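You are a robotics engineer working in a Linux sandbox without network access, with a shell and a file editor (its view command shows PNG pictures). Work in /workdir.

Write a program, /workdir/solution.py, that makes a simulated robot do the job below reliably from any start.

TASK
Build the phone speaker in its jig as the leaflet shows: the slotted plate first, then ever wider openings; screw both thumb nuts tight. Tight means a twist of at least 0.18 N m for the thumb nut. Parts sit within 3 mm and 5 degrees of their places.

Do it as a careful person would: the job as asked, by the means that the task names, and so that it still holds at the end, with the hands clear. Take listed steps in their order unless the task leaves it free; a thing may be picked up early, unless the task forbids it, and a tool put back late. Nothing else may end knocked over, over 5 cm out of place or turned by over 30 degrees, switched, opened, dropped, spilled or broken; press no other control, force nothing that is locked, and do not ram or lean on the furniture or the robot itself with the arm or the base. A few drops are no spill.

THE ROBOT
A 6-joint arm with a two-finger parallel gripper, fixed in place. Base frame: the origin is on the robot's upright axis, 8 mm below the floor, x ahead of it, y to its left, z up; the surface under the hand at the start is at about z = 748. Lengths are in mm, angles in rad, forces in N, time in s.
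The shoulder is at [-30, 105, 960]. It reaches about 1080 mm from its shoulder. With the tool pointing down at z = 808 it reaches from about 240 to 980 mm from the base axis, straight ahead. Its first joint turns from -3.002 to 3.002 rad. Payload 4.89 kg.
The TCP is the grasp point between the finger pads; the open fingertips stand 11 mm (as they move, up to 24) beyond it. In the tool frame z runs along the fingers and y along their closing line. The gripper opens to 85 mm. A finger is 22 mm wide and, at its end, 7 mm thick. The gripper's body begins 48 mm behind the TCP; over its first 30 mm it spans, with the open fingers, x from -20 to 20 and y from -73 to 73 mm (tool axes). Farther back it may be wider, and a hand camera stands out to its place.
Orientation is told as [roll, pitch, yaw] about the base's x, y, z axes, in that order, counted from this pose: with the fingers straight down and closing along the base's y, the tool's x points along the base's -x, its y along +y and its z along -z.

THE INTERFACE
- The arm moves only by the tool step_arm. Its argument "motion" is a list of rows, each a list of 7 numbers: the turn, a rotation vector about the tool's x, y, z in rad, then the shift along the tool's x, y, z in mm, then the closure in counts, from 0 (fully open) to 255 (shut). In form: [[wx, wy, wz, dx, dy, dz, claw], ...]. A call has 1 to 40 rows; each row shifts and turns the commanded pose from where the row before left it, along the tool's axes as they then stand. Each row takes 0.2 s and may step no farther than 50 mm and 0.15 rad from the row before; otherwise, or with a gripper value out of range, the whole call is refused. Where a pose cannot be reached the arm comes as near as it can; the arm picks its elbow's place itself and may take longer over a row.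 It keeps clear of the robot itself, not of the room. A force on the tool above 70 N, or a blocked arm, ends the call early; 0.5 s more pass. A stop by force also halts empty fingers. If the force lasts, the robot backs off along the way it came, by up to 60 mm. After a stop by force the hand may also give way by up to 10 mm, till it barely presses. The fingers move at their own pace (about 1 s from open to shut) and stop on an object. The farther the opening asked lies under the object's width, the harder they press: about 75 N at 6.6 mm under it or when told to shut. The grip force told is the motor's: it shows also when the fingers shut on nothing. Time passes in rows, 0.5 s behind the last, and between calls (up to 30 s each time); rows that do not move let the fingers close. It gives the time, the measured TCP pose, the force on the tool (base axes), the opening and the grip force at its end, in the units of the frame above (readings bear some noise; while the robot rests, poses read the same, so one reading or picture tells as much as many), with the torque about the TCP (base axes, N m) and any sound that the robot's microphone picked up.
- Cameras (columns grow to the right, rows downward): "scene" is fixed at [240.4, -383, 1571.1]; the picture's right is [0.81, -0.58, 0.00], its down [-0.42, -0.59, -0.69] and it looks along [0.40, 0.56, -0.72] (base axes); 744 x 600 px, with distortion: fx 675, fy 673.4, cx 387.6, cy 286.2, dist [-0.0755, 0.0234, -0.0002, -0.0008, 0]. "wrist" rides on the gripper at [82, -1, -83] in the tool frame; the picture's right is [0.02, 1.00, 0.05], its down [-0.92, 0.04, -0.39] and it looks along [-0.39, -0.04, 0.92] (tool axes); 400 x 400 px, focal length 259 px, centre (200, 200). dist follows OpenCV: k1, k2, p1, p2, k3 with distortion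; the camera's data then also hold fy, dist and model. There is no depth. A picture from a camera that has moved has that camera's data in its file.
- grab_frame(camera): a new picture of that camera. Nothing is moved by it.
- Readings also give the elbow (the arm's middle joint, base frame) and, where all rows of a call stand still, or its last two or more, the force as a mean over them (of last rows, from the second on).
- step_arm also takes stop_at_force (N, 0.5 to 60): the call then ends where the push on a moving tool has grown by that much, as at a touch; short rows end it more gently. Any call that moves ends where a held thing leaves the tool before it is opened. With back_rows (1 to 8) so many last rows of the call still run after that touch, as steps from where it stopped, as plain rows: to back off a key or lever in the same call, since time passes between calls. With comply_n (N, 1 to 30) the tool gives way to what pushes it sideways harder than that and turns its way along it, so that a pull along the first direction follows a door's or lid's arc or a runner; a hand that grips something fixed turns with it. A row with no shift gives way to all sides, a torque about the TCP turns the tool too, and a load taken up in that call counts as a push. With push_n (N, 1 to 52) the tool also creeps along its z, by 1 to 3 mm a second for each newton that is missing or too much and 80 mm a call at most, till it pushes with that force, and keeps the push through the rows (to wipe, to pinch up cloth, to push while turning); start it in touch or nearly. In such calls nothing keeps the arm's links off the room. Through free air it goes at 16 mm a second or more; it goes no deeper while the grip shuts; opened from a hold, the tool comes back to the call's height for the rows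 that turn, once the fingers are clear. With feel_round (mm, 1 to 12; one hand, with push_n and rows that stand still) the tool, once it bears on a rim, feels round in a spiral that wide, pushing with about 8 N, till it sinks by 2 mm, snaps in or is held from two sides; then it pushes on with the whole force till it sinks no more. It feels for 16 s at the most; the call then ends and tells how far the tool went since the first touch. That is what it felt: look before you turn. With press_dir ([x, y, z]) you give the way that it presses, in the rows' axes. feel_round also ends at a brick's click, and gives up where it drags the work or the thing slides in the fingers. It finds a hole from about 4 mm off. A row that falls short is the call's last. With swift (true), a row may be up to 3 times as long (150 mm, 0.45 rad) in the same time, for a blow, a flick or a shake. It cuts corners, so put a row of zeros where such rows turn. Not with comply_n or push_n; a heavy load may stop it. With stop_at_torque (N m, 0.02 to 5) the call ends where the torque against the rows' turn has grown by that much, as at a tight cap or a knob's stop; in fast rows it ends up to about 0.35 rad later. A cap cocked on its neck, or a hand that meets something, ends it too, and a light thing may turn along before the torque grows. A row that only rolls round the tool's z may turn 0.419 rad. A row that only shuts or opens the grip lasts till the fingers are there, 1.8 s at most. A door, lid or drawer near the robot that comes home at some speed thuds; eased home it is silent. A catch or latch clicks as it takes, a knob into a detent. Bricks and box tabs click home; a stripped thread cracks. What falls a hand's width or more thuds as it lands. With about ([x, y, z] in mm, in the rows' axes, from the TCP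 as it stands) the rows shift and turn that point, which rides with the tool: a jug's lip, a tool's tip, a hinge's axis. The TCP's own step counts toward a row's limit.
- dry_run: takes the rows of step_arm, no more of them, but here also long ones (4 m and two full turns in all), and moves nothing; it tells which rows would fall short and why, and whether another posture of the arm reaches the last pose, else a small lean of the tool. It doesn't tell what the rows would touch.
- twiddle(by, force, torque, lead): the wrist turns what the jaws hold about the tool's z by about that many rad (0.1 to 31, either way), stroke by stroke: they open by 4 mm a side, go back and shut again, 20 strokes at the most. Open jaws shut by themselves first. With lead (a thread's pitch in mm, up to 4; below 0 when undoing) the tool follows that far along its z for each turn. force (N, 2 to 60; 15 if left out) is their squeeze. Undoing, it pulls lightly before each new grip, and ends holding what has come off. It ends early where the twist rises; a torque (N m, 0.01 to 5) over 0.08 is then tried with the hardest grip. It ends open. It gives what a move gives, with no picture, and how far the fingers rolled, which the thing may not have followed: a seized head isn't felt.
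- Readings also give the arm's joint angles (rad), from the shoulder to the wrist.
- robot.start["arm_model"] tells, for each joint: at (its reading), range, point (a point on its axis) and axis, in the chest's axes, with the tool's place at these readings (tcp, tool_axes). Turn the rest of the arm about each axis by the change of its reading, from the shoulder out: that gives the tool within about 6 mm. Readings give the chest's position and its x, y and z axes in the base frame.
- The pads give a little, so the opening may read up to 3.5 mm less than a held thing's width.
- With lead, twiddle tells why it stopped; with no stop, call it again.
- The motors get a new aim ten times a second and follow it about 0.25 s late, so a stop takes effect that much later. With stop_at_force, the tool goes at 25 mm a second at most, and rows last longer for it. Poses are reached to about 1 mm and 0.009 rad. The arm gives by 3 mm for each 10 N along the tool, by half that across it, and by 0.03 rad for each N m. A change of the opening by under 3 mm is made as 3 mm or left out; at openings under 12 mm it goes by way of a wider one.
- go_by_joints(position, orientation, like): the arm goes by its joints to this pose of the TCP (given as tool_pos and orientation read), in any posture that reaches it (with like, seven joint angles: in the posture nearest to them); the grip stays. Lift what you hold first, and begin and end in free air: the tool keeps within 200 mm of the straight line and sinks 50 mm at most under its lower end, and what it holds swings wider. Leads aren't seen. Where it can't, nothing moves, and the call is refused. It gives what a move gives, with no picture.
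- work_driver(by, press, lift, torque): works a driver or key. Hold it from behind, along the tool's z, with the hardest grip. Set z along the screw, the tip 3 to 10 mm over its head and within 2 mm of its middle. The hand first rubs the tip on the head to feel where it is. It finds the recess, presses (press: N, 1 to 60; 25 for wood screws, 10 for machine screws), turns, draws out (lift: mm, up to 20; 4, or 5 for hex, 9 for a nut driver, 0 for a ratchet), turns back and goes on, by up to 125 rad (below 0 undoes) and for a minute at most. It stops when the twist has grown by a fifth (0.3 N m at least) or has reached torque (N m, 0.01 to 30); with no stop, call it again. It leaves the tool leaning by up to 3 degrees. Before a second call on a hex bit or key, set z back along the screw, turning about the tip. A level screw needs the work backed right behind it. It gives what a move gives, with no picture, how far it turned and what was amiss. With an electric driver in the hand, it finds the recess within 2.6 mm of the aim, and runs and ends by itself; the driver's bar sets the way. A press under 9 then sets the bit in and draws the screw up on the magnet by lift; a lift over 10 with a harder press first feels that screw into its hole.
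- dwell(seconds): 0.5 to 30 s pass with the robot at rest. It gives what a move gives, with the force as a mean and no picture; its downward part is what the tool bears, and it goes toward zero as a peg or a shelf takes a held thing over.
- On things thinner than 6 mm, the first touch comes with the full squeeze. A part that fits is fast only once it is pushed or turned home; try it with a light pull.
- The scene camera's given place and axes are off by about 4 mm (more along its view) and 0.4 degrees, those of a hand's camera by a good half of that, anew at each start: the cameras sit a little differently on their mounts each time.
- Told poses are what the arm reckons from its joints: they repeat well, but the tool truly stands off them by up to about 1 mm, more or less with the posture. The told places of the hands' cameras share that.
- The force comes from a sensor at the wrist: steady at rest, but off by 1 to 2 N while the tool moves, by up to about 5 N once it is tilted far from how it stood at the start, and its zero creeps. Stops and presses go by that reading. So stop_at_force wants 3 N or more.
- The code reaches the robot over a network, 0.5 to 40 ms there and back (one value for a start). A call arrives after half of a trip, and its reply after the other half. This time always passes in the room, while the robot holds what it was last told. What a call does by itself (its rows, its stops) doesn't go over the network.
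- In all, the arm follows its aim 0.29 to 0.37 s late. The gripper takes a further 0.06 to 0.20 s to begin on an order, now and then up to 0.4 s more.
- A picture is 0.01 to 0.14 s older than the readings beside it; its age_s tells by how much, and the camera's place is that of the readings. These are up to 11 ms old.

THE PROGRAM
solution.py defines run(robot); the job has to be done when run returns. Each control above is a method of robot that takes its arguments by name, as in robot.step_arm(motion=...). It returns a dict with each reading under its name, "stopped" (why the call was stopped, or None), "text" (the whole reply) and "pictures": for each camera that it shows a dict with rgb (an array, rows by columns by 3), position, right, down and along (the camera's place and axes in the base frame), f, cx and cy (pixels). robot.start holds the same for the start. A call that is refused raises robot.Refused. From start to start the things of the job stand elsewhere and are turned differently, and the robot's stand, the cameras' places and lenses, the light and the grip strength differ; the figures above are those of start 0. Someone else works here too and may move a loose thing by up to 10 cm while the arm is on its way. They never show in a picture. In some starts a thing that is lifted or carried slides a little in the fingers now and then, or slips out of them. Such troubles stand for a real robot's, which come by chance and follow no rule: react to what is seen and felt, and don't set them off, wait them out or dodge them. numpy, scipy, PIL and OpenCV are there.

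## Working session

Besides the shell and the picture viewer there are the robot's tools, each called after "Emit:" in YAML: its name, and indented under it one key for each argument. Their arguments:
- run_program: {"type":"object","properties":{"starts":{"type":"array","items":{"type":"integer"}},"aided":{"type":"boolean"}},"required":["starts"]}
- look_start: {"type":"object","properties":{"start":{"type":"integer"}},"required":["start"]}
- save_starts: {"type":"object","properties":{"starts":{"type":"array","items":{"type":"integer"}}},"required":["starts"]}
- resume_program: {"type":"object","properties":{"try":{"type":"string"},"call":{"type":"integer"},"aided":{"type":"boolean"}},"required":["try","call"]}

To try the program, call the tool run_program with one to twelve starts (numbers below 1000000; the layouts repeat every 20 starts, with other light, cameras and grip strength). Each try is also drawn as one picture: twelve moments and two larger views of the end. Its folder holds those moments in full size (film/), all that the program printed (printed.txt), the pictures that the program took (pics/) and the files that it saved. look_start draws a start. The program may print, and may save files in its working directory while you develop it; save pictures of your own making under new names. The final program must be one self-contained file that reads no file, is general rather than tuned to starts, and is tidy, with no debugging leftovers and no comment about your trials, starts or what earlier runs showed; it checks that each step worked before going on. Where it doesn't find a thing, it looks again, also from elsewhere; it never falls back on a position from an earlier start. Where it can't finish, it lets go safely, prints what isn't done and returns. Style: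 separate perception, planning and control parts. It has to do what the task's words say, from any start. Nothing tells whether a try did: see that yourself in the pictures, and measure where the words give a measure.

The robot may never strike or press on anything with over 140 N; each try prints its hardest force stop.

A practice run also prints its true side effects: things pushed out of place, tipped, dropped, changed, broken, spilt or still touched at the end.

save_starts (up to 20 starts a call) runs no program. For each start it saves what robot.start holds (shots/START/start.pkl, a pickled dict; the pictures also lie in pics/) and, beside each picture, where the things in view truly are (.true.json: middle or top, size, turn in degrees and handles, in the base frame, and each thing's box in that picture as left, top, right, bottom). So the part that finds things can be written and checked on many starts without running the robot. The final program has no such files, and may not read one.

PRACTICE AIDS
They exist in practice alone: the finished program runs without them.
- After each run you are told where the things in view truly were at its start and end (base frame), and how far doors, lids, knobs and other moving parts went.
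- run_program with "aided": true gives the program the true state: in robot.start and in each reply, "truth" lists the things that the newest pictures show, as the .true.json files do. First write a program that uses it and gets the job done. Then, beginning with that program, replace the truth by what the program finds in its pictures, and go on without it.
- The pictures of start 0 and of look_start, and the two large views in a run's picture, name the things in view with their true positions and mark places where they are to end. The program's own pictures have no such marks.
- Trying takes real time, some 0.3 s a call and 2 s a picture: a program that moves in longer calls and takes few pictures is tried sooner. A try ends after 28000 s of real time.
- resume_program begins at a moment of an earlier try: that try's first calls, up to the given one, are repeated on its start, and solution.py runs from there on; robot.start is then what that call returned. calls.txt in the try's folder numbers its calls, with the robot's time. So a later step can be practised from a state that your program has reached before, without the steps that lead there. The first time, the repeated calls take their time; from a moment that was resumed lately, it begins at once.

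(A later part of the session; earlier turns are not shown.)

View /workdir/dev/a.png

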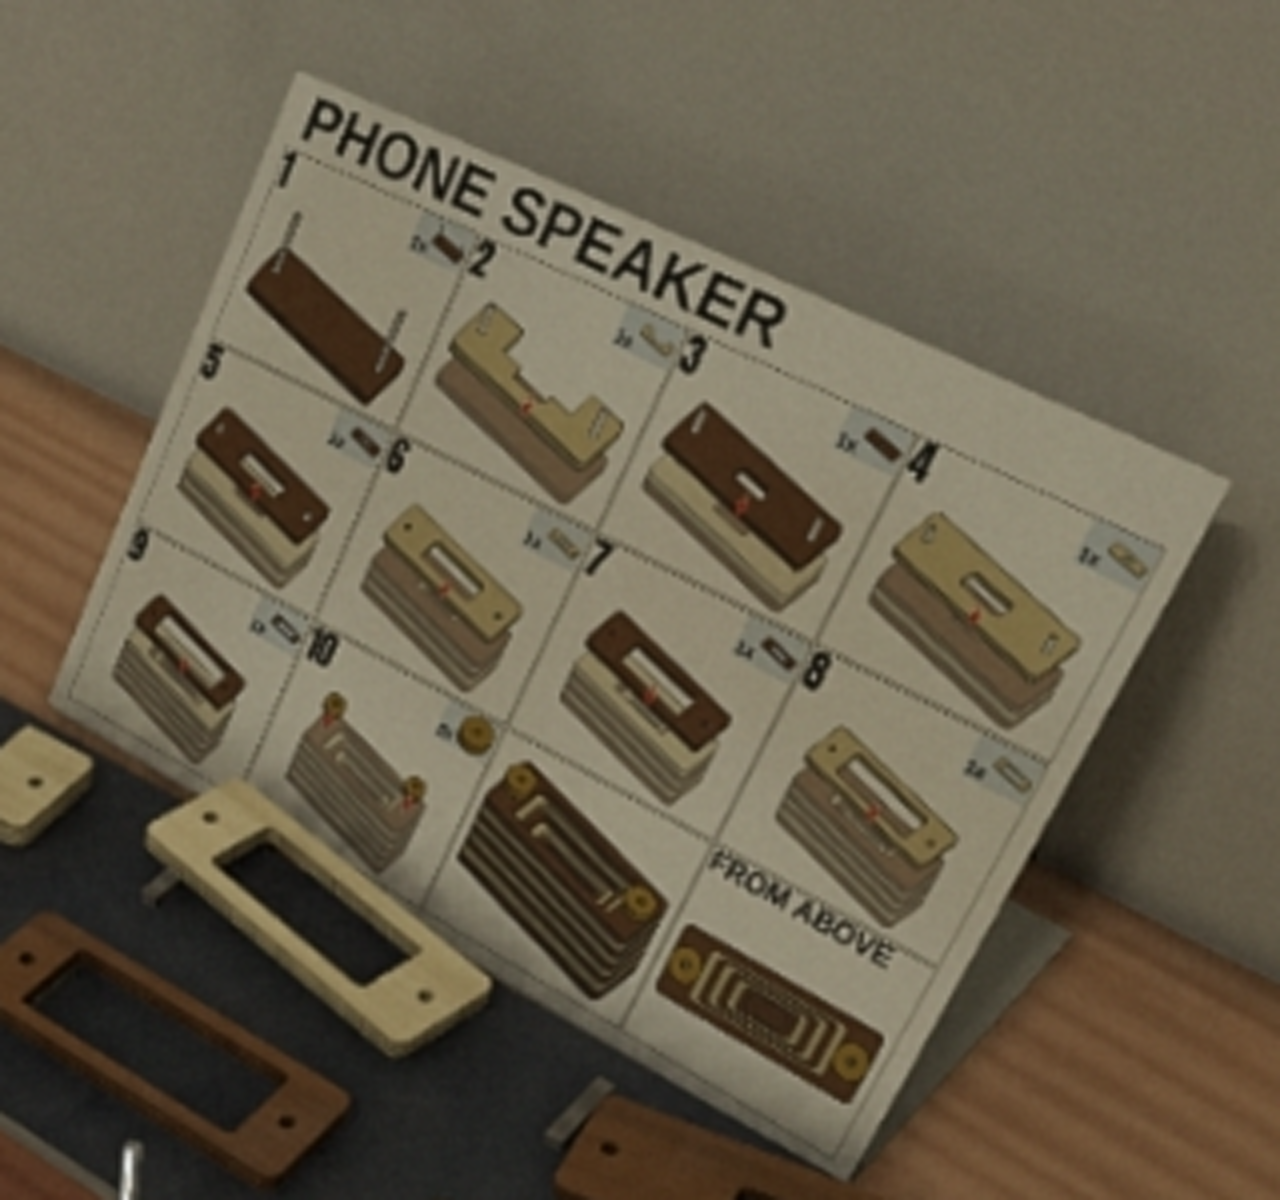

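View /workdir/dev/b.png

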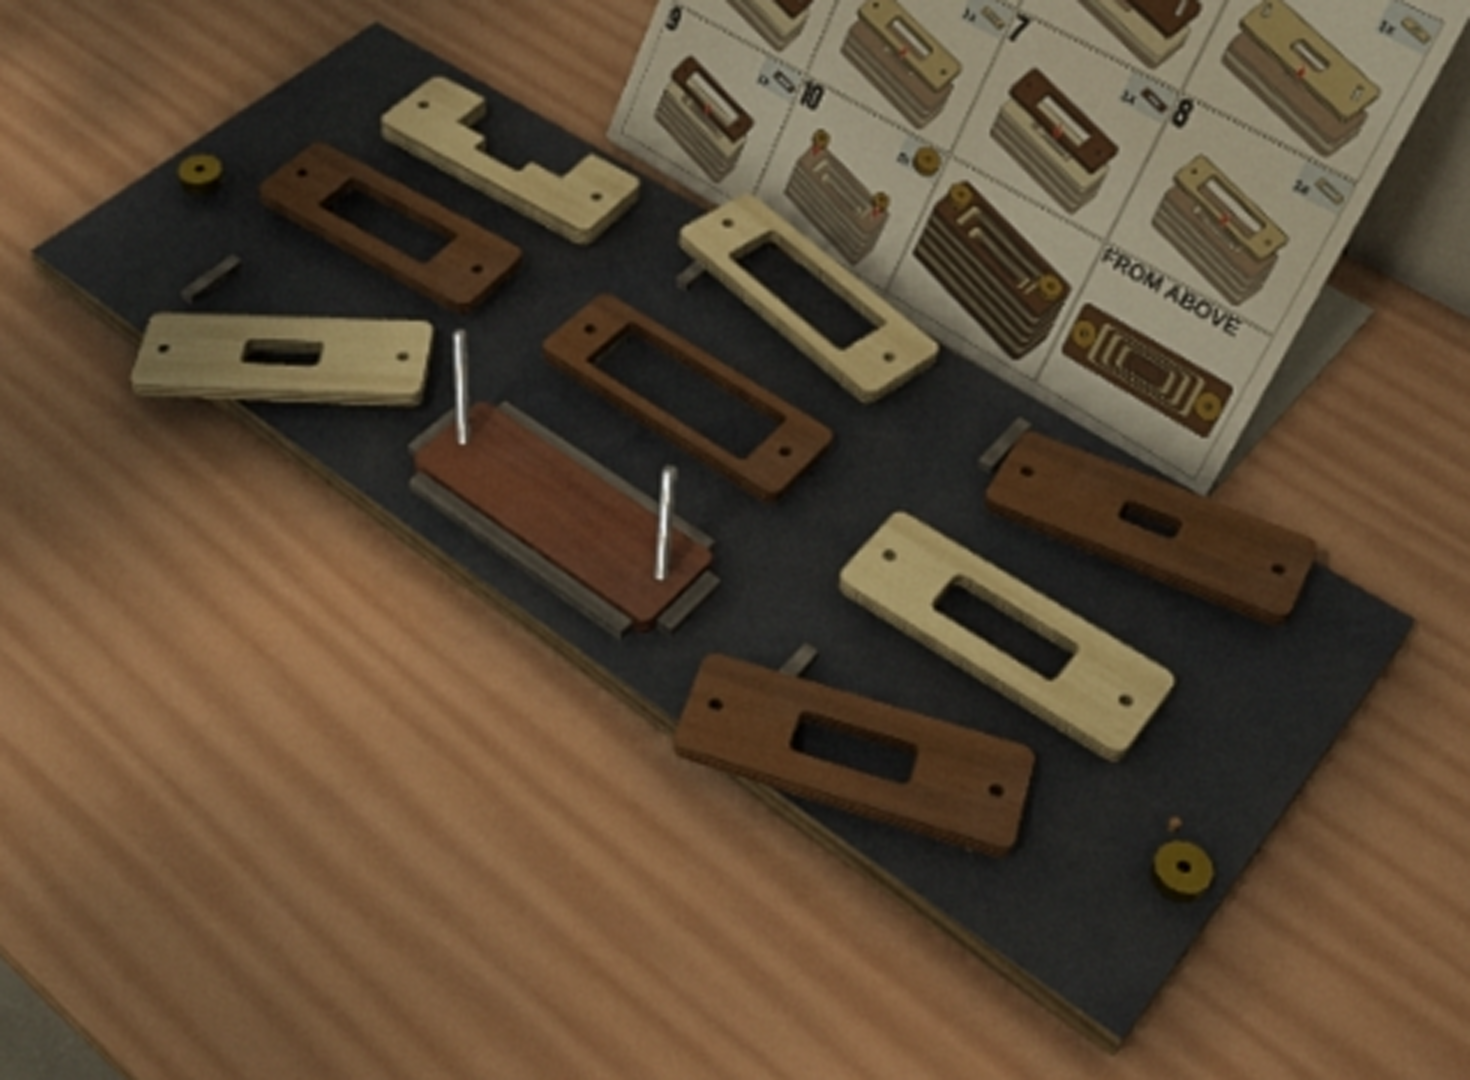

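View /workdir/dev/m0.png

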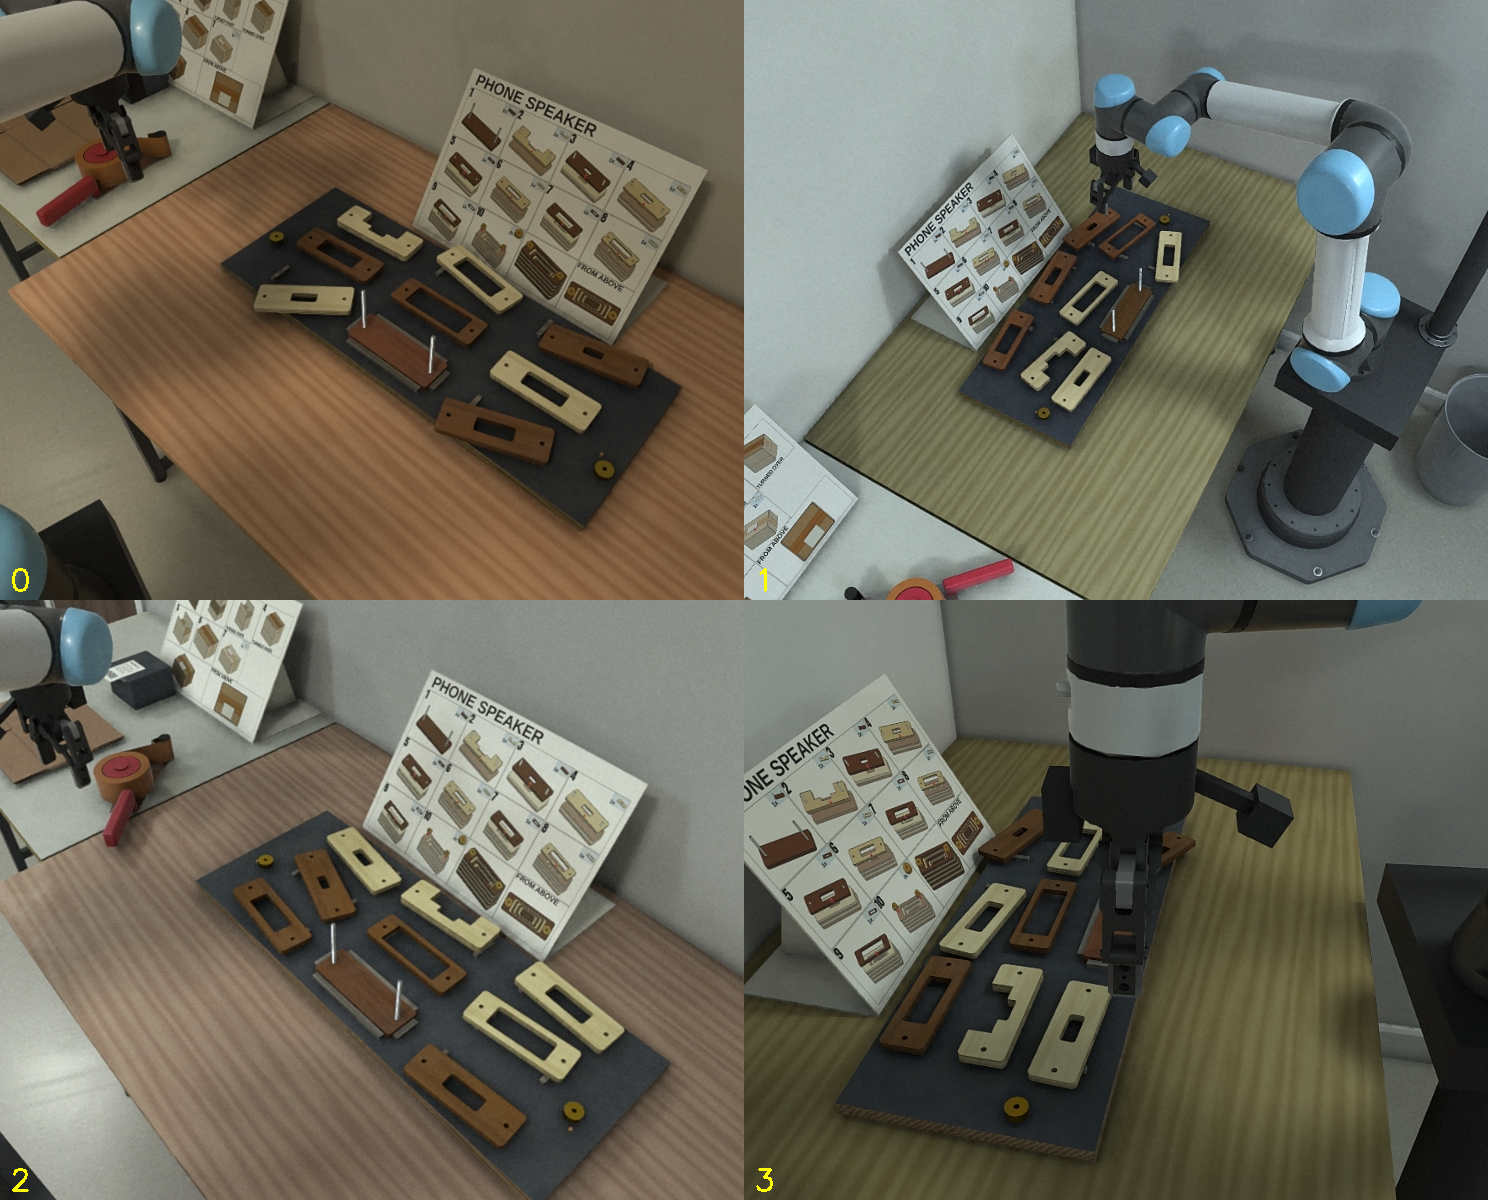

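View /workdir/dev/m1.png

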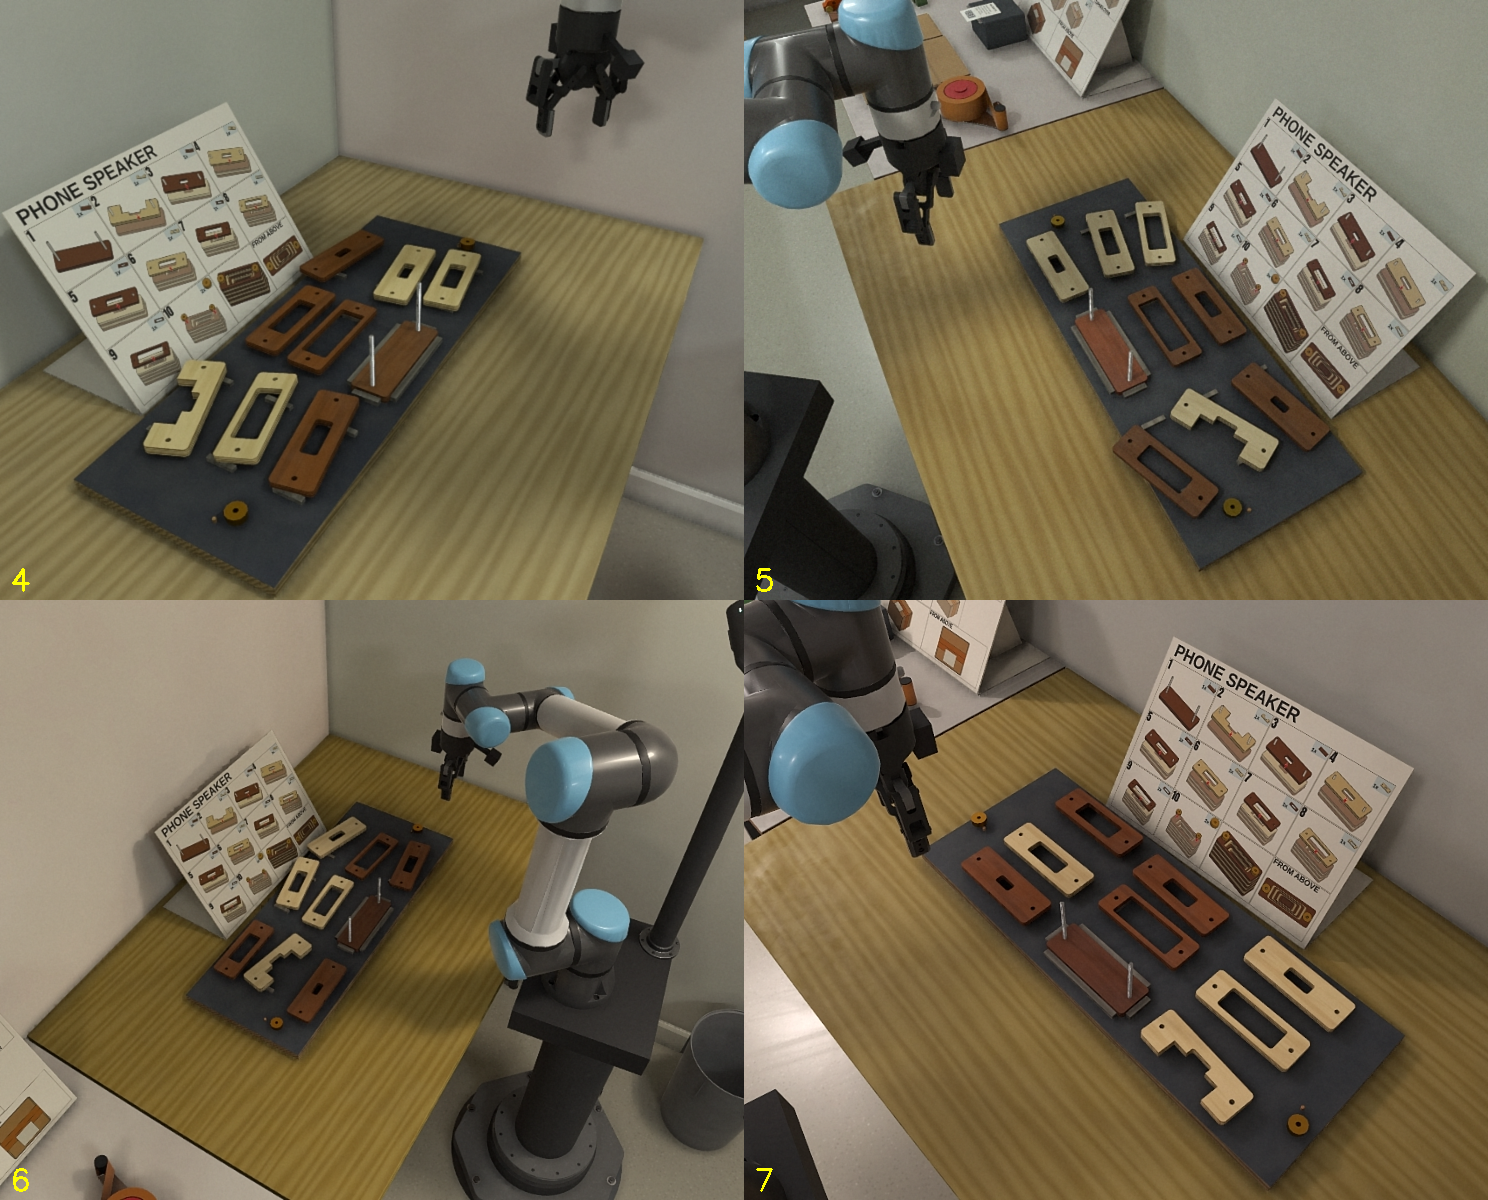

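View /workdir/dev/m4.png

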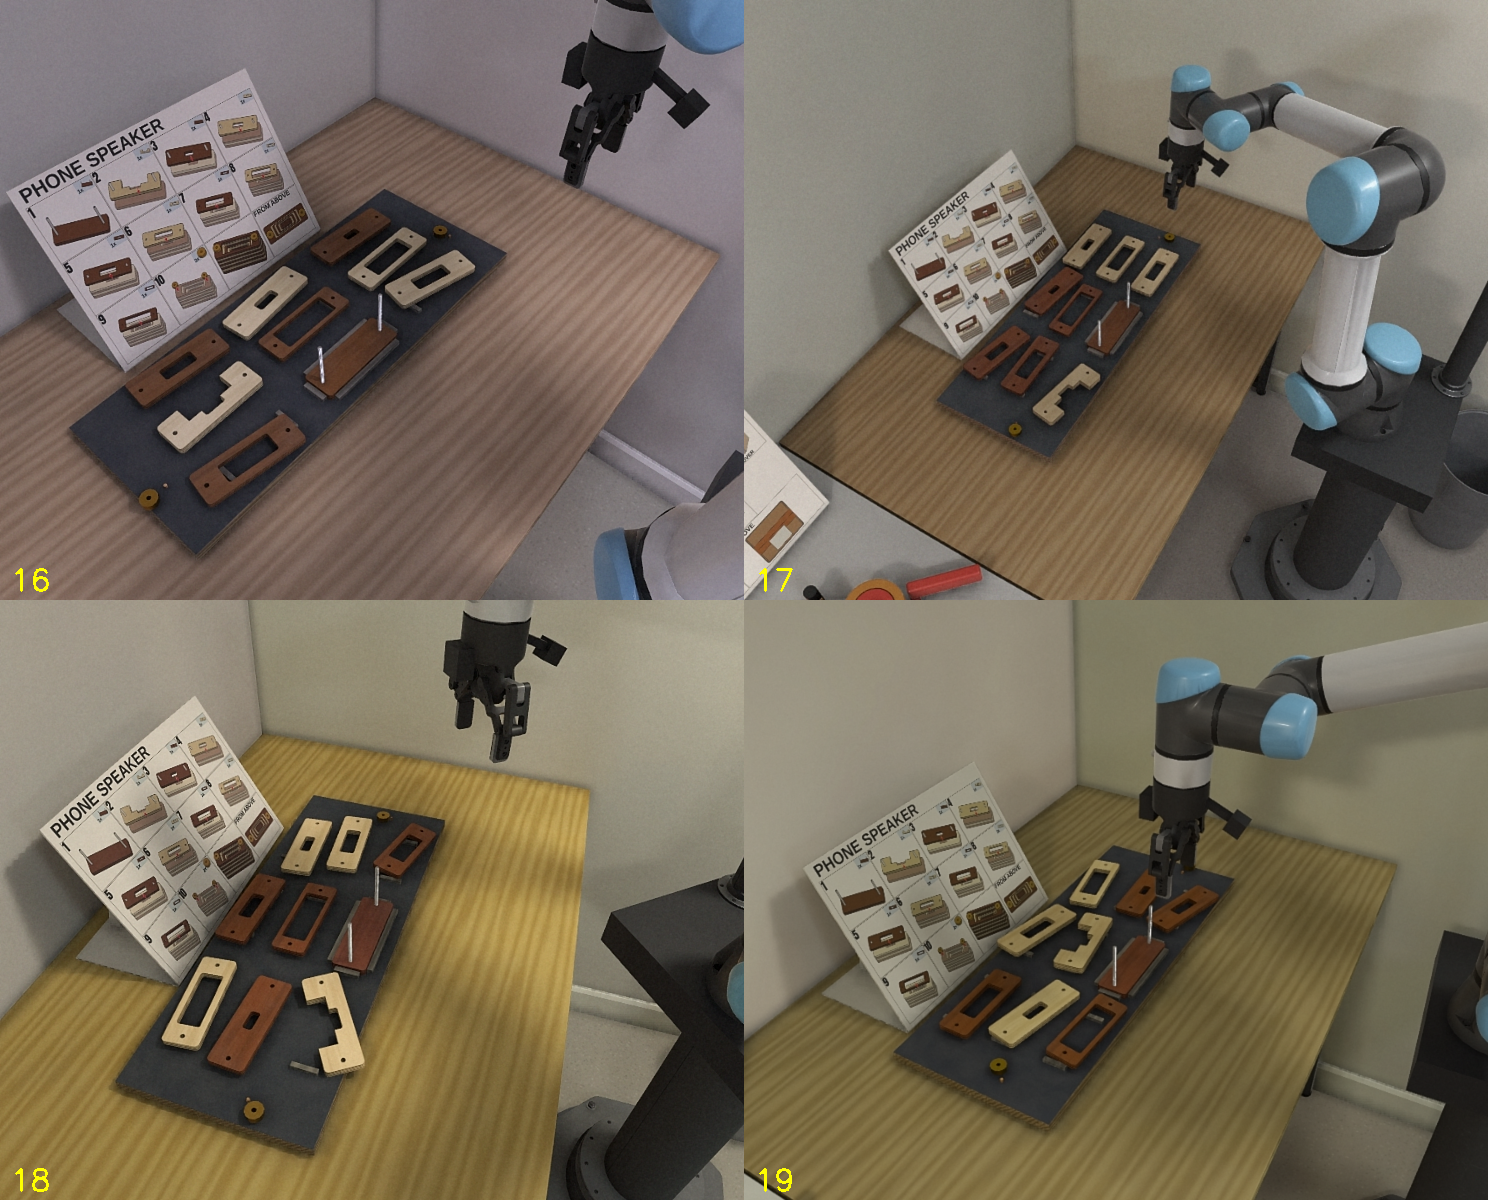

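Emit:
look_start:
  start: 7

```text
t: 0.0
tool_pos: [431.1, 209.0, 1053.8]
orientation: [0.0, 0.002, 0.0]
force: [0.0, 0.0, 0.0]
torque: [0.0, 0.0, 0.0]
grip_width: 85.2
grip_force: 0.1
joint angles: [0.194, -0.187, 0.0, 1.967, 1.778, 1.571, 0.192]
elbow: [-18.9, -7.9, 1378.0]
chest position: [-0.0, 0.1, 960.1]
chest axes: [[1.0, 0.0, 0.0], [0.0, 1.0, 0.0], [0.0, 0.0, 1.0]]
pictures: runs/002_start7/pics/000_scene.png, runs/002_start7/pics/000_wrist.png
```

View /workdir/runs/002_start7/pics/000_scene.png

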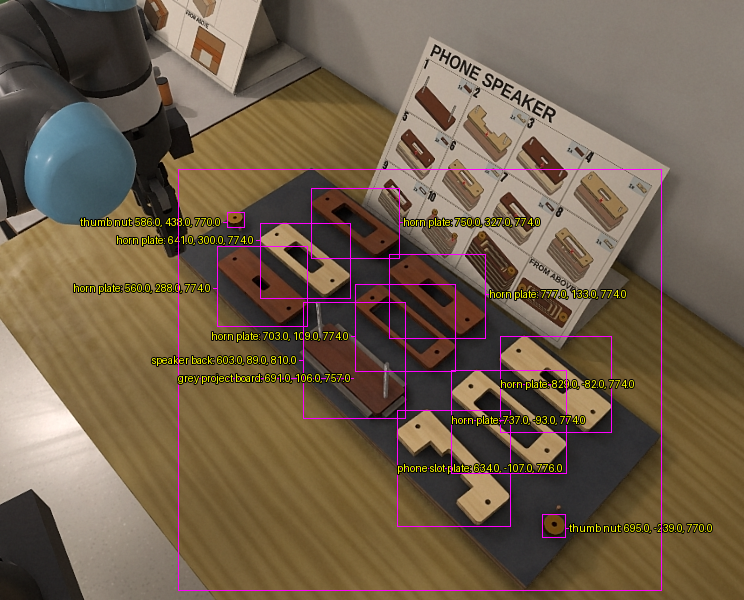

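```bash
cd /workdir; cat > dev/a.py <<'E'
import pickle,cv2,numpy as np,json
from scipy.spatial.transform import Rotation as R
np.set_printoptions(precision=3,suppress=True)
for s in range(20):
    d=pickle.load(open(f'shots/{s}/start.pkl','rb'))
    w=d['pictures']['wrist']
    Rt=R.from_euler('xyz',d['orientation']).as_matrix()@np.diag([-1,1,-1])
    print(s,Rt.T@(w['position']-d['tool_pos']),Rt.T@w['along'],Rt.T@w['right'],w['f'],w.get('dist'),d['joint angles'])
E
python3 dev/a.py
```

```text
0 [ 82.066  -0.566 -83.035] [-0.387 -0.038  0.921] [0.018 0.999 0.049] 258.6 None [0.712, 0.159, 0.0, 1.688, 1.845, 1.571, 0.712]
1 [ 79.8  -0.1 -82. ] [-0.427 -0.052  0.903] [0.07  0.994 0.09 ] 223.9 None [-0.082, 0.171, 0.0, 1.677, 1.847, 1.571, -0.082]
2 [ 78.8    -1.132 -84.002] [-0.472  0.053  0.88 ] [ 0.076  0.997 -0.019] 250.8 None [0.436, 0.23, 0.0, 1.712, 1.943, 1.569, 0.436]
3 [ 78.4  -4.6 -83.1] [-0.458 -0.03   0.888] [0.017 0.999 0.043] 210.9 None [0.293, 0.037, 0.0, 1.827, 1.864, 1.573, 0.293]
4 [ 79.5   4.2 -84.5] [-0.454  0.057  0.889] [ 0.104  0.995 -0.011] 233.2 None [0.122, 0.021, 0.0, 1.826, 1.847, 1.571, 0.12]
5 [ 82.4  -5.  -81.1] [-0.475 -0.017  0.88 ] [0.056 0.997 0.049] 231.6 None [0.469, -0.201, 0.0, 2.112, 1.909, 1.571, 0.469]
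6 [ 78.    1.4 -85.2] [-0.42   0.064  0.905] [ 0.071  0.997 -0.037] 250.8 None [-0.88, -0.054, 0.0, 2.0, 1.946, 1.571, -0.88]
7 [ 75.567   3.1   -83.349] [-0.455  0.033  0.89 ] [0.083 0.997 0.006] 235.0 None [0.194, -0.187, 0.0, 1.967, 1.778, 1.571, 0.192]
8 [ 75.4     4.135 -82.408] [-0.429 -0.067  0.901] [0.017 0.996 0.083] 227.5 None [0.026, 0.19, 0.0, 1.642, 1.833, 1.573, 0.026]
9 [ 77.4     0.255 -80.3  ] [-0.377 -0.027  0.926] [-0.049  0.999  0.009] 223.0 None [-0.627, -0.286, 0.0, 1.946, 1.66, 1.571, -0.627]
10 [ 82.818  -5.584 -82.677] [-0.432 -0.038  0.901] [0.036 0.998 0.059] 235.3 None [0.061, -0.096, 0.0, 1.813, 1.719, 1.569, 0.065]
11 [ 82.3   5.2 -83.2] [-0.471 -0.066  0.879] [-0.103  0.995  0.019] 207.4 None [-0.391, 0.04, 0.0, 1.843, 1.881, 1.571, -0.391]
12 [ 81.1   0.  -81.2] [-0.406 -0.008  0.914] [0.077 0.996 0.043] 224.6 None [0.229, -0.124, 0.0, 1.84, 1.716, 1.571, 0.229]
13 [ 79.6  -4.6 -82.1] [-0.428  0.039  0.903] [-0.061  0.996 -0.072] 222.4 None [0.087, 0.037, 0.0, 1.71, 1.749, 1.571, 0.089]
14 [ 81.1     3.714 -85.704] [-0.494 -0.027  0.869] [-0.061  0.998 -0.004] 254.0 None [-0.752, -0.086, 0.0, 1.868, 1.784, 1.571, -0.752]
15 [ 81.668  -4.382 -81.728] [-0.384 -0.007  0.923] [0.007 1.    0.011] 240.1 None [-0.644, -0.005, 0.0, 1.737, 1.73, 1.573, -0.646]
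16 [ 85.272   2.028 -85.834] [-0.454  0.061  0.889] [ 0.112  0.994 -0.011] 237.3 None [-0.817, -0.105, 0.0, 1.785, 1.681, 1.574, -0.817]
17 [ 81.   -0.3 -82.3] [-0.501 -0.052  0.864] [0.064 0.993 0.097] 209.8 None [-0.567, 0.134, 0.0, 1.691, 1.826, 1.571, -0.567]
18 [ 78.903  -1.504 -80.997] [-0.374  0.003  0.928] [0.019 1.    0.005] 241.9 None [-1.049, -0.127, 0.0, 1.806, 1.679, 1.571, -1.049]
19 [ 79.84   0.94 -80.86] [-0.371 -0.037  0.928] [-0.001  0.999  0.04 ] 255.0 None [-0.002, 0.042, 0.0, 1.888, 1.932, 1.571, 0.0]
```

```bash
cd /workdir; cat > dev/base.py <<'E'
import numpy as np, pickle, cv2
from scipy.spatial.transform import Rotation as Rot
np.set_printoptions(precision=3,suppress=True,linewidth=160)
DOWN=np.diag([-1.,1.,-1.])
def Rz(a): return Rot.from_euler('z',a).as_matrix()
def tool_R(yaw,tilt=0.):
    return Rz(yaw)@DOWN@Rot.from_euler('y',tilt).as_matrix()
class Arm:
    def __init__(s,robot):
        s.robot=robot; s.r=robot.start; s.claw=0; s.shots=[]
    @property
    def p(s): return np.array(s.r['tool_pos'],float)
    @property
    def R(s): return Rot.from_euler('xyz',s.r['orientation']).as_matrix()@DOWN
    def rows(s,p,R,step=40,turn=0.14):
        p0,R0=s.p,s.R
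        w=Rot.from_matrix(R0.T@R).as_rotvec()
        n=int(max(1,np.ceil(np.linalg.norm(p-p0)/step),np.ceil(np.linalg.norm(w)/turn)))
        out=[]
        for i in range(n):
            Ri=R0@Rot.from_rotvec(w*i/n).as_matrix()
            out.append([*map(float,w/n),*map(float,Ri.T@(p-p0)/n),int(s.claw)])
        return out
    def move(s,p,R=None,step=40,turn=0.14,**kw):
        p=np.array(p,float)
        if R is None: R=s.R
        s.r=s.robot.step_arm(motion=s.rows(p,R,step,turn),**kw)
        print('move',p,'err',s.p-p,Rot.from_matrix(s.R@R.T).as_rotvec(),s.r['stopped'],s.r['force'],s.r['t'])
    def step(s,rows,**kw):
        s.r=s.robot.step_arm(motion=[[*map(float,r),int(s.claw)] for r in rows],**kw)
        print('step',rows[0],len(rows),s.p,s.r['orientation'],s.r['stopped'],s.r['force'],s.r['torque'],s.r['grip_width'],s.r['grip_force'],s.r['t'])
    def shot(s,name,cam='wrist'):
        r=s.robot.grab_frame(camera=cam)
        s.shots.append((name,r['pictures'][cam],{k:v for k,v in s.r.items() if k!='pictures'},r.get('truth')))
        return r
    def save(s): pickle.dump(s.shots,open('shots.pkl','wb'))
E
cat dev/base.py > solution.py; cat >> solution.py <<'E'
def run(robot):
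    a=Arm(robot)
    T=robot.start['truth']
    print(T)
    T=T['things'] if isinstance(T,dict) else T
    b=[t for t in T if t['name']=='speaker back'][0]
    c=np.array(b['centre']); c[2]=b['foot_top_z'][0]
    yaw=np.radians(b['yaw']+90)
    v=np.array([np.cos(yaw),np.sin(yaw),0]); u=np.array([-v[1],v[0],0]); z=np.array([0,0,1.])
    for du in (200,0,-200):
        a.move(c+du*u+130*v+200*z,tool_R(yaw,0.4))
        r=a.shot('survey')
    print(a.r['text']); print(a.r.keys(), a.r['pictures'].keys()); print(r['text'],r.keys())
    a.move(c+140*z,tool_R(yaw)); a.shot('jig0')
    a.move(c+140*z,tool_R(yaw+np.pi/2)); a.shot('jig1')
    a.move(c+115*z,tool_R(yaw+np.pi/2)); a.shot('jig2'); a.shot('sc','scene')
    for i in range(3): a.step([[0]*6])
    for i in range(6): a.step([[0,0,0,0.2,0,0]])
    for i in range(6): a.step([[0,0,0,-0.2,0,0]])
    for i in range(6): a.step([[0,0,0,0,0.2,0]])
    for i in range(6): a.step([[0,0,0,0,-0.2,0]])
    for i in range(6): a.step([[0,0,0.002,0,0,0]])
    for i in range(6): a.step([[0,0,-0.002,0,0,0]])
    a.move(c+115*z,tool_R(yaw)); 
    a.move(c+62*u+40*v+70*z,tool_R(yaw)); a.shot('stud')
    a.move(c+62*u+40*v+170*z,tool_R(yaw))
    n=np.array([t for t in T if t['name']=='thumb nut'][0]['centre'])
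    a.move(n+170*z,tool_R(yaw))
    a.move(n+50*v+25*z,tool_R(yaw)); a.shot('nut')
    a.move(n+0*v+25*z,tool_R(yaw)); a.shot('nut')
    a.move(n+30*v+25*z,tool_R(yaw,-0.5)); a.shot('nut')
    a.move(n+0*v+25*z,tool_R(yaw,-0.6)); a.shot('nut')
    a.move(n+0*v+125*z,tool_R(yaw,0))
    for cl in (20,40,60,80,100,150,180,200,255,0):
        a.claw=cl; a.step([[0]*6])
    a.save()
E
```

```text
(no output)
```

Emit:
run_program:
  starts: [7]
  aided: true

```text
start 7: the program ran to its end; ended at 69 s after 76 calls; force stops 0; side effects: none; picture: runs/003_start7/film.png
truly, at the start (base frame, mm): phone slot plate middle [634.0, -107.0, 776.0], turned 96.0 degrees; horn plate middle [560.0, 288.0, 774.0], turned 102.0 degrees; horn plate middle [829.0, -82.0, 774.0], turned 100.0 degrees; horn plate middle [777.0, 133.0, 774.0], turned 99.0 degrees; horn plate middle [641.0, 300.0, 774.0], turned -78.0 degrees; horn plate middle [750.0, 327.0, 774.0], turned -78.0 degrees; horn plate middle [737.0, -93.0, 774.0], turned -78.0 degrees; horn plate middle [703.0, 109.0, 774.0], turned -78.0 degrees; thumb nut middle [586.0, 438.0, 770.0], turned 86.0 degrees; thumb nut middle [695.0, -239.0, 770.0], turned -67.0 degrees; speaker back middle [603.0, 89.0, 810.0], turned -78.0 degrees; grey project board middle [691.0, 106.0, 757.0], turned -78.0 degrees
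truly, at the end (base frame, mm): phone slot plate middle [634.0, -107.0, 776.0], turned 96.0 degrees; horn plate middle [560.0, 288.0, 774.0], turned 102.0 degrees; horn plate middle [829.0, -82.0, 774.0], turned 100.0 degrees; horn plate middle [777.0, 133.0, 774.0], turned 99.0 degrees; horn plate middle [641.0, 300.0, 774.0], turned -78.0 degrees; horn plate middle [750.0, 327.0, 774.0], turned -78.0 degrees; horn plate middle [737.0, -93.0, 774.0], turned -78.0 degrees; horn plate middle [703.0, 109.0, 774.0], turned -78.0 degrees; thumb nut middle [586.0, 438.0, 770.0], turned 86.0 degrees; thumb nut middle [695.0, -239.0, 770.0], turned -67.0 degrees; speaker back middle [603.0, 88.0, 810.0], turned -78.0 degrees; grey project board middle [691.0, 106.0, 757.0], turned -78.0 degrees; speaker leaflet middle [934.0, 192.0, 876.0], turned -77.0 degrees
 878.1] [0.004, 0.003, 1.777] None [-0.2, -0.1, 0.5] [0.01, -0.02, 0.0] 85.2 0.2 41.5
step [0, 0, -0.002, 0, 0, 0] 1 [603.2  89.2 878. ] [0.004, 0.003, 1.777] None [-0.6, -0.2, -0.1] [0.02, -0.08, 0.0] 85.2 0.0 42.3
step [0, 0, -0.002, 0, 0, 0] 1 [603.2  89.2 878.1] [0.004, 0.003, 1.777] None [-0.6, -0.3, 0.2] [0.04, -0.09, 0.0] 85.2 0.2 43.1
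move [603.  89. 878.] err [0.1 0.2 0. ] [0.001 0.005 0.004] None [-0.9, 0.1, -0.1] 46.2
move [629.235 157.962 833.   ] err [0.265 0.438 0.4  ] [ 0.003 -0.004  0.006] None [-0.7, -0.3, -0.5] 47.4
move [629.235 157.962 933.   ] err [0.065 0.138 0.1  ] [-0.     0.001 -0.003] None [-0.7, -0.2, -0.3] 48.6
move [586. 438. 940.] err [ 0.   0.  -0.8] [-0.002  0.001 -0.003] None [-0.9, 0.5, 0.2] 50.8
move [634.907 448.396 795.   ] err [0.493 0.204 0.6  ] [-0.001  0.003 -0.001] None [-1.1, 0.4, 0.3] 52.2
move [586. 438. 795.] err [-0.3 -0.5 -0.2] [ 0.001 -0.004  0.006] None [-0.3, 0.0, 0.7] 53.4
move [615.344 444.237 795.   ] err [ 0.056 -0.037 -0.2  ] [ 0.003 -0.001 -0.001] None [-2.8, 1.0, -0.5] 54.8
move [586. 438. 795.] err [ 0.6 -0.4  0.5] [-0.     0.002 -0.   ] None [-1.7, 1.3, -0.5] 55.6
move [586. 438. 895.] err [-0.7  1.1  0. ] [-0.004 -0.004  0.001] None [0.0, 0.5, -0.7] 57.2
step [0, 0, 0, 0, 0, 0] 1 [585.3 439.1 894.9] [-0.005, -0.002, 0.21] None [-0.3, 1.1, -0.2] [-0.17, -0.02, 0.0] 78.5 0.0 58.2
step [0, 0, 0, 0, 0, 0] 1 [585.3 439.1 894.9] [-0.005, -0.002, 0.21] None [-0.2, 1.3, -0.4] [-0.19, -0.02, 0.0] 72.5 0.0 59.3
step [0, 0, 0, 0, 0, 0] 1 [585.4 439.1 894.9] [-0.005, -0.002, 0.21] None [-0.1, 1.2, -0.1] [-0.17, -0.02, -0.01] 65.2 0.1 60.3
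step [0, 0, 0, 0, 0, 0] 1 [585.4 439.1 894.9] [-0.005, -0.002, 0.21] None [-0.2, 1.0, -0.2] [-0.15, -0.03, 0.0] 58.3 0.0 61.3
step [0, 0, 0, 0, 0, 0] 1 [585.3 439.1 894.9] [-0.005, -0.002, 0.21] None [-0.5, 0.8, -0.1] [-0.12, -0.06, 0.0] 52.4 0.0 62.3
step [0, 0, 0, 0, 0, 0] 1 [585.3 439.1 894.9] [-0.005, -0.002, 0.21] None [-0.2, 0.7, -0.3] [-0.11, -0.02, -0.01] 35.2 0.1 63.5
step [0, 0, 0, 0, 0, 0] 1 [585.4 439.1 894.9] [-0.005, -0.002, 0.21] None [-0.3, 1.2, 0.1] [-0.16, -0.04, 0.0] 25.2 0.2 64.7
step [0, 0, 0, 0, 0, 0] 1 [585.4 439.1 894.9] [-0.005, -0.002, 0.21] None [-0.2, 1.0, -0.3] [-0.15, -0.03, 0.0] 18.4 0.1 65.7
step [0, 0, 0, 0, 0, 0] 1 [585.4 439.1 894.9] [-0.005, -0.002, 0.21] None [-0.4, 1.1, -0.3] [-0.16, -0.05, -0.01] 0.0 60.6 66.9
step [0, 0, 0, 0, 0, 0] 1 [585.4 439.1 894.9] [-0.005, -0.002, 0.21] None [-0.6, 0.7, -0.4] [-0.1, -0.08, -0.01] 85.2 0.1 68.9
```

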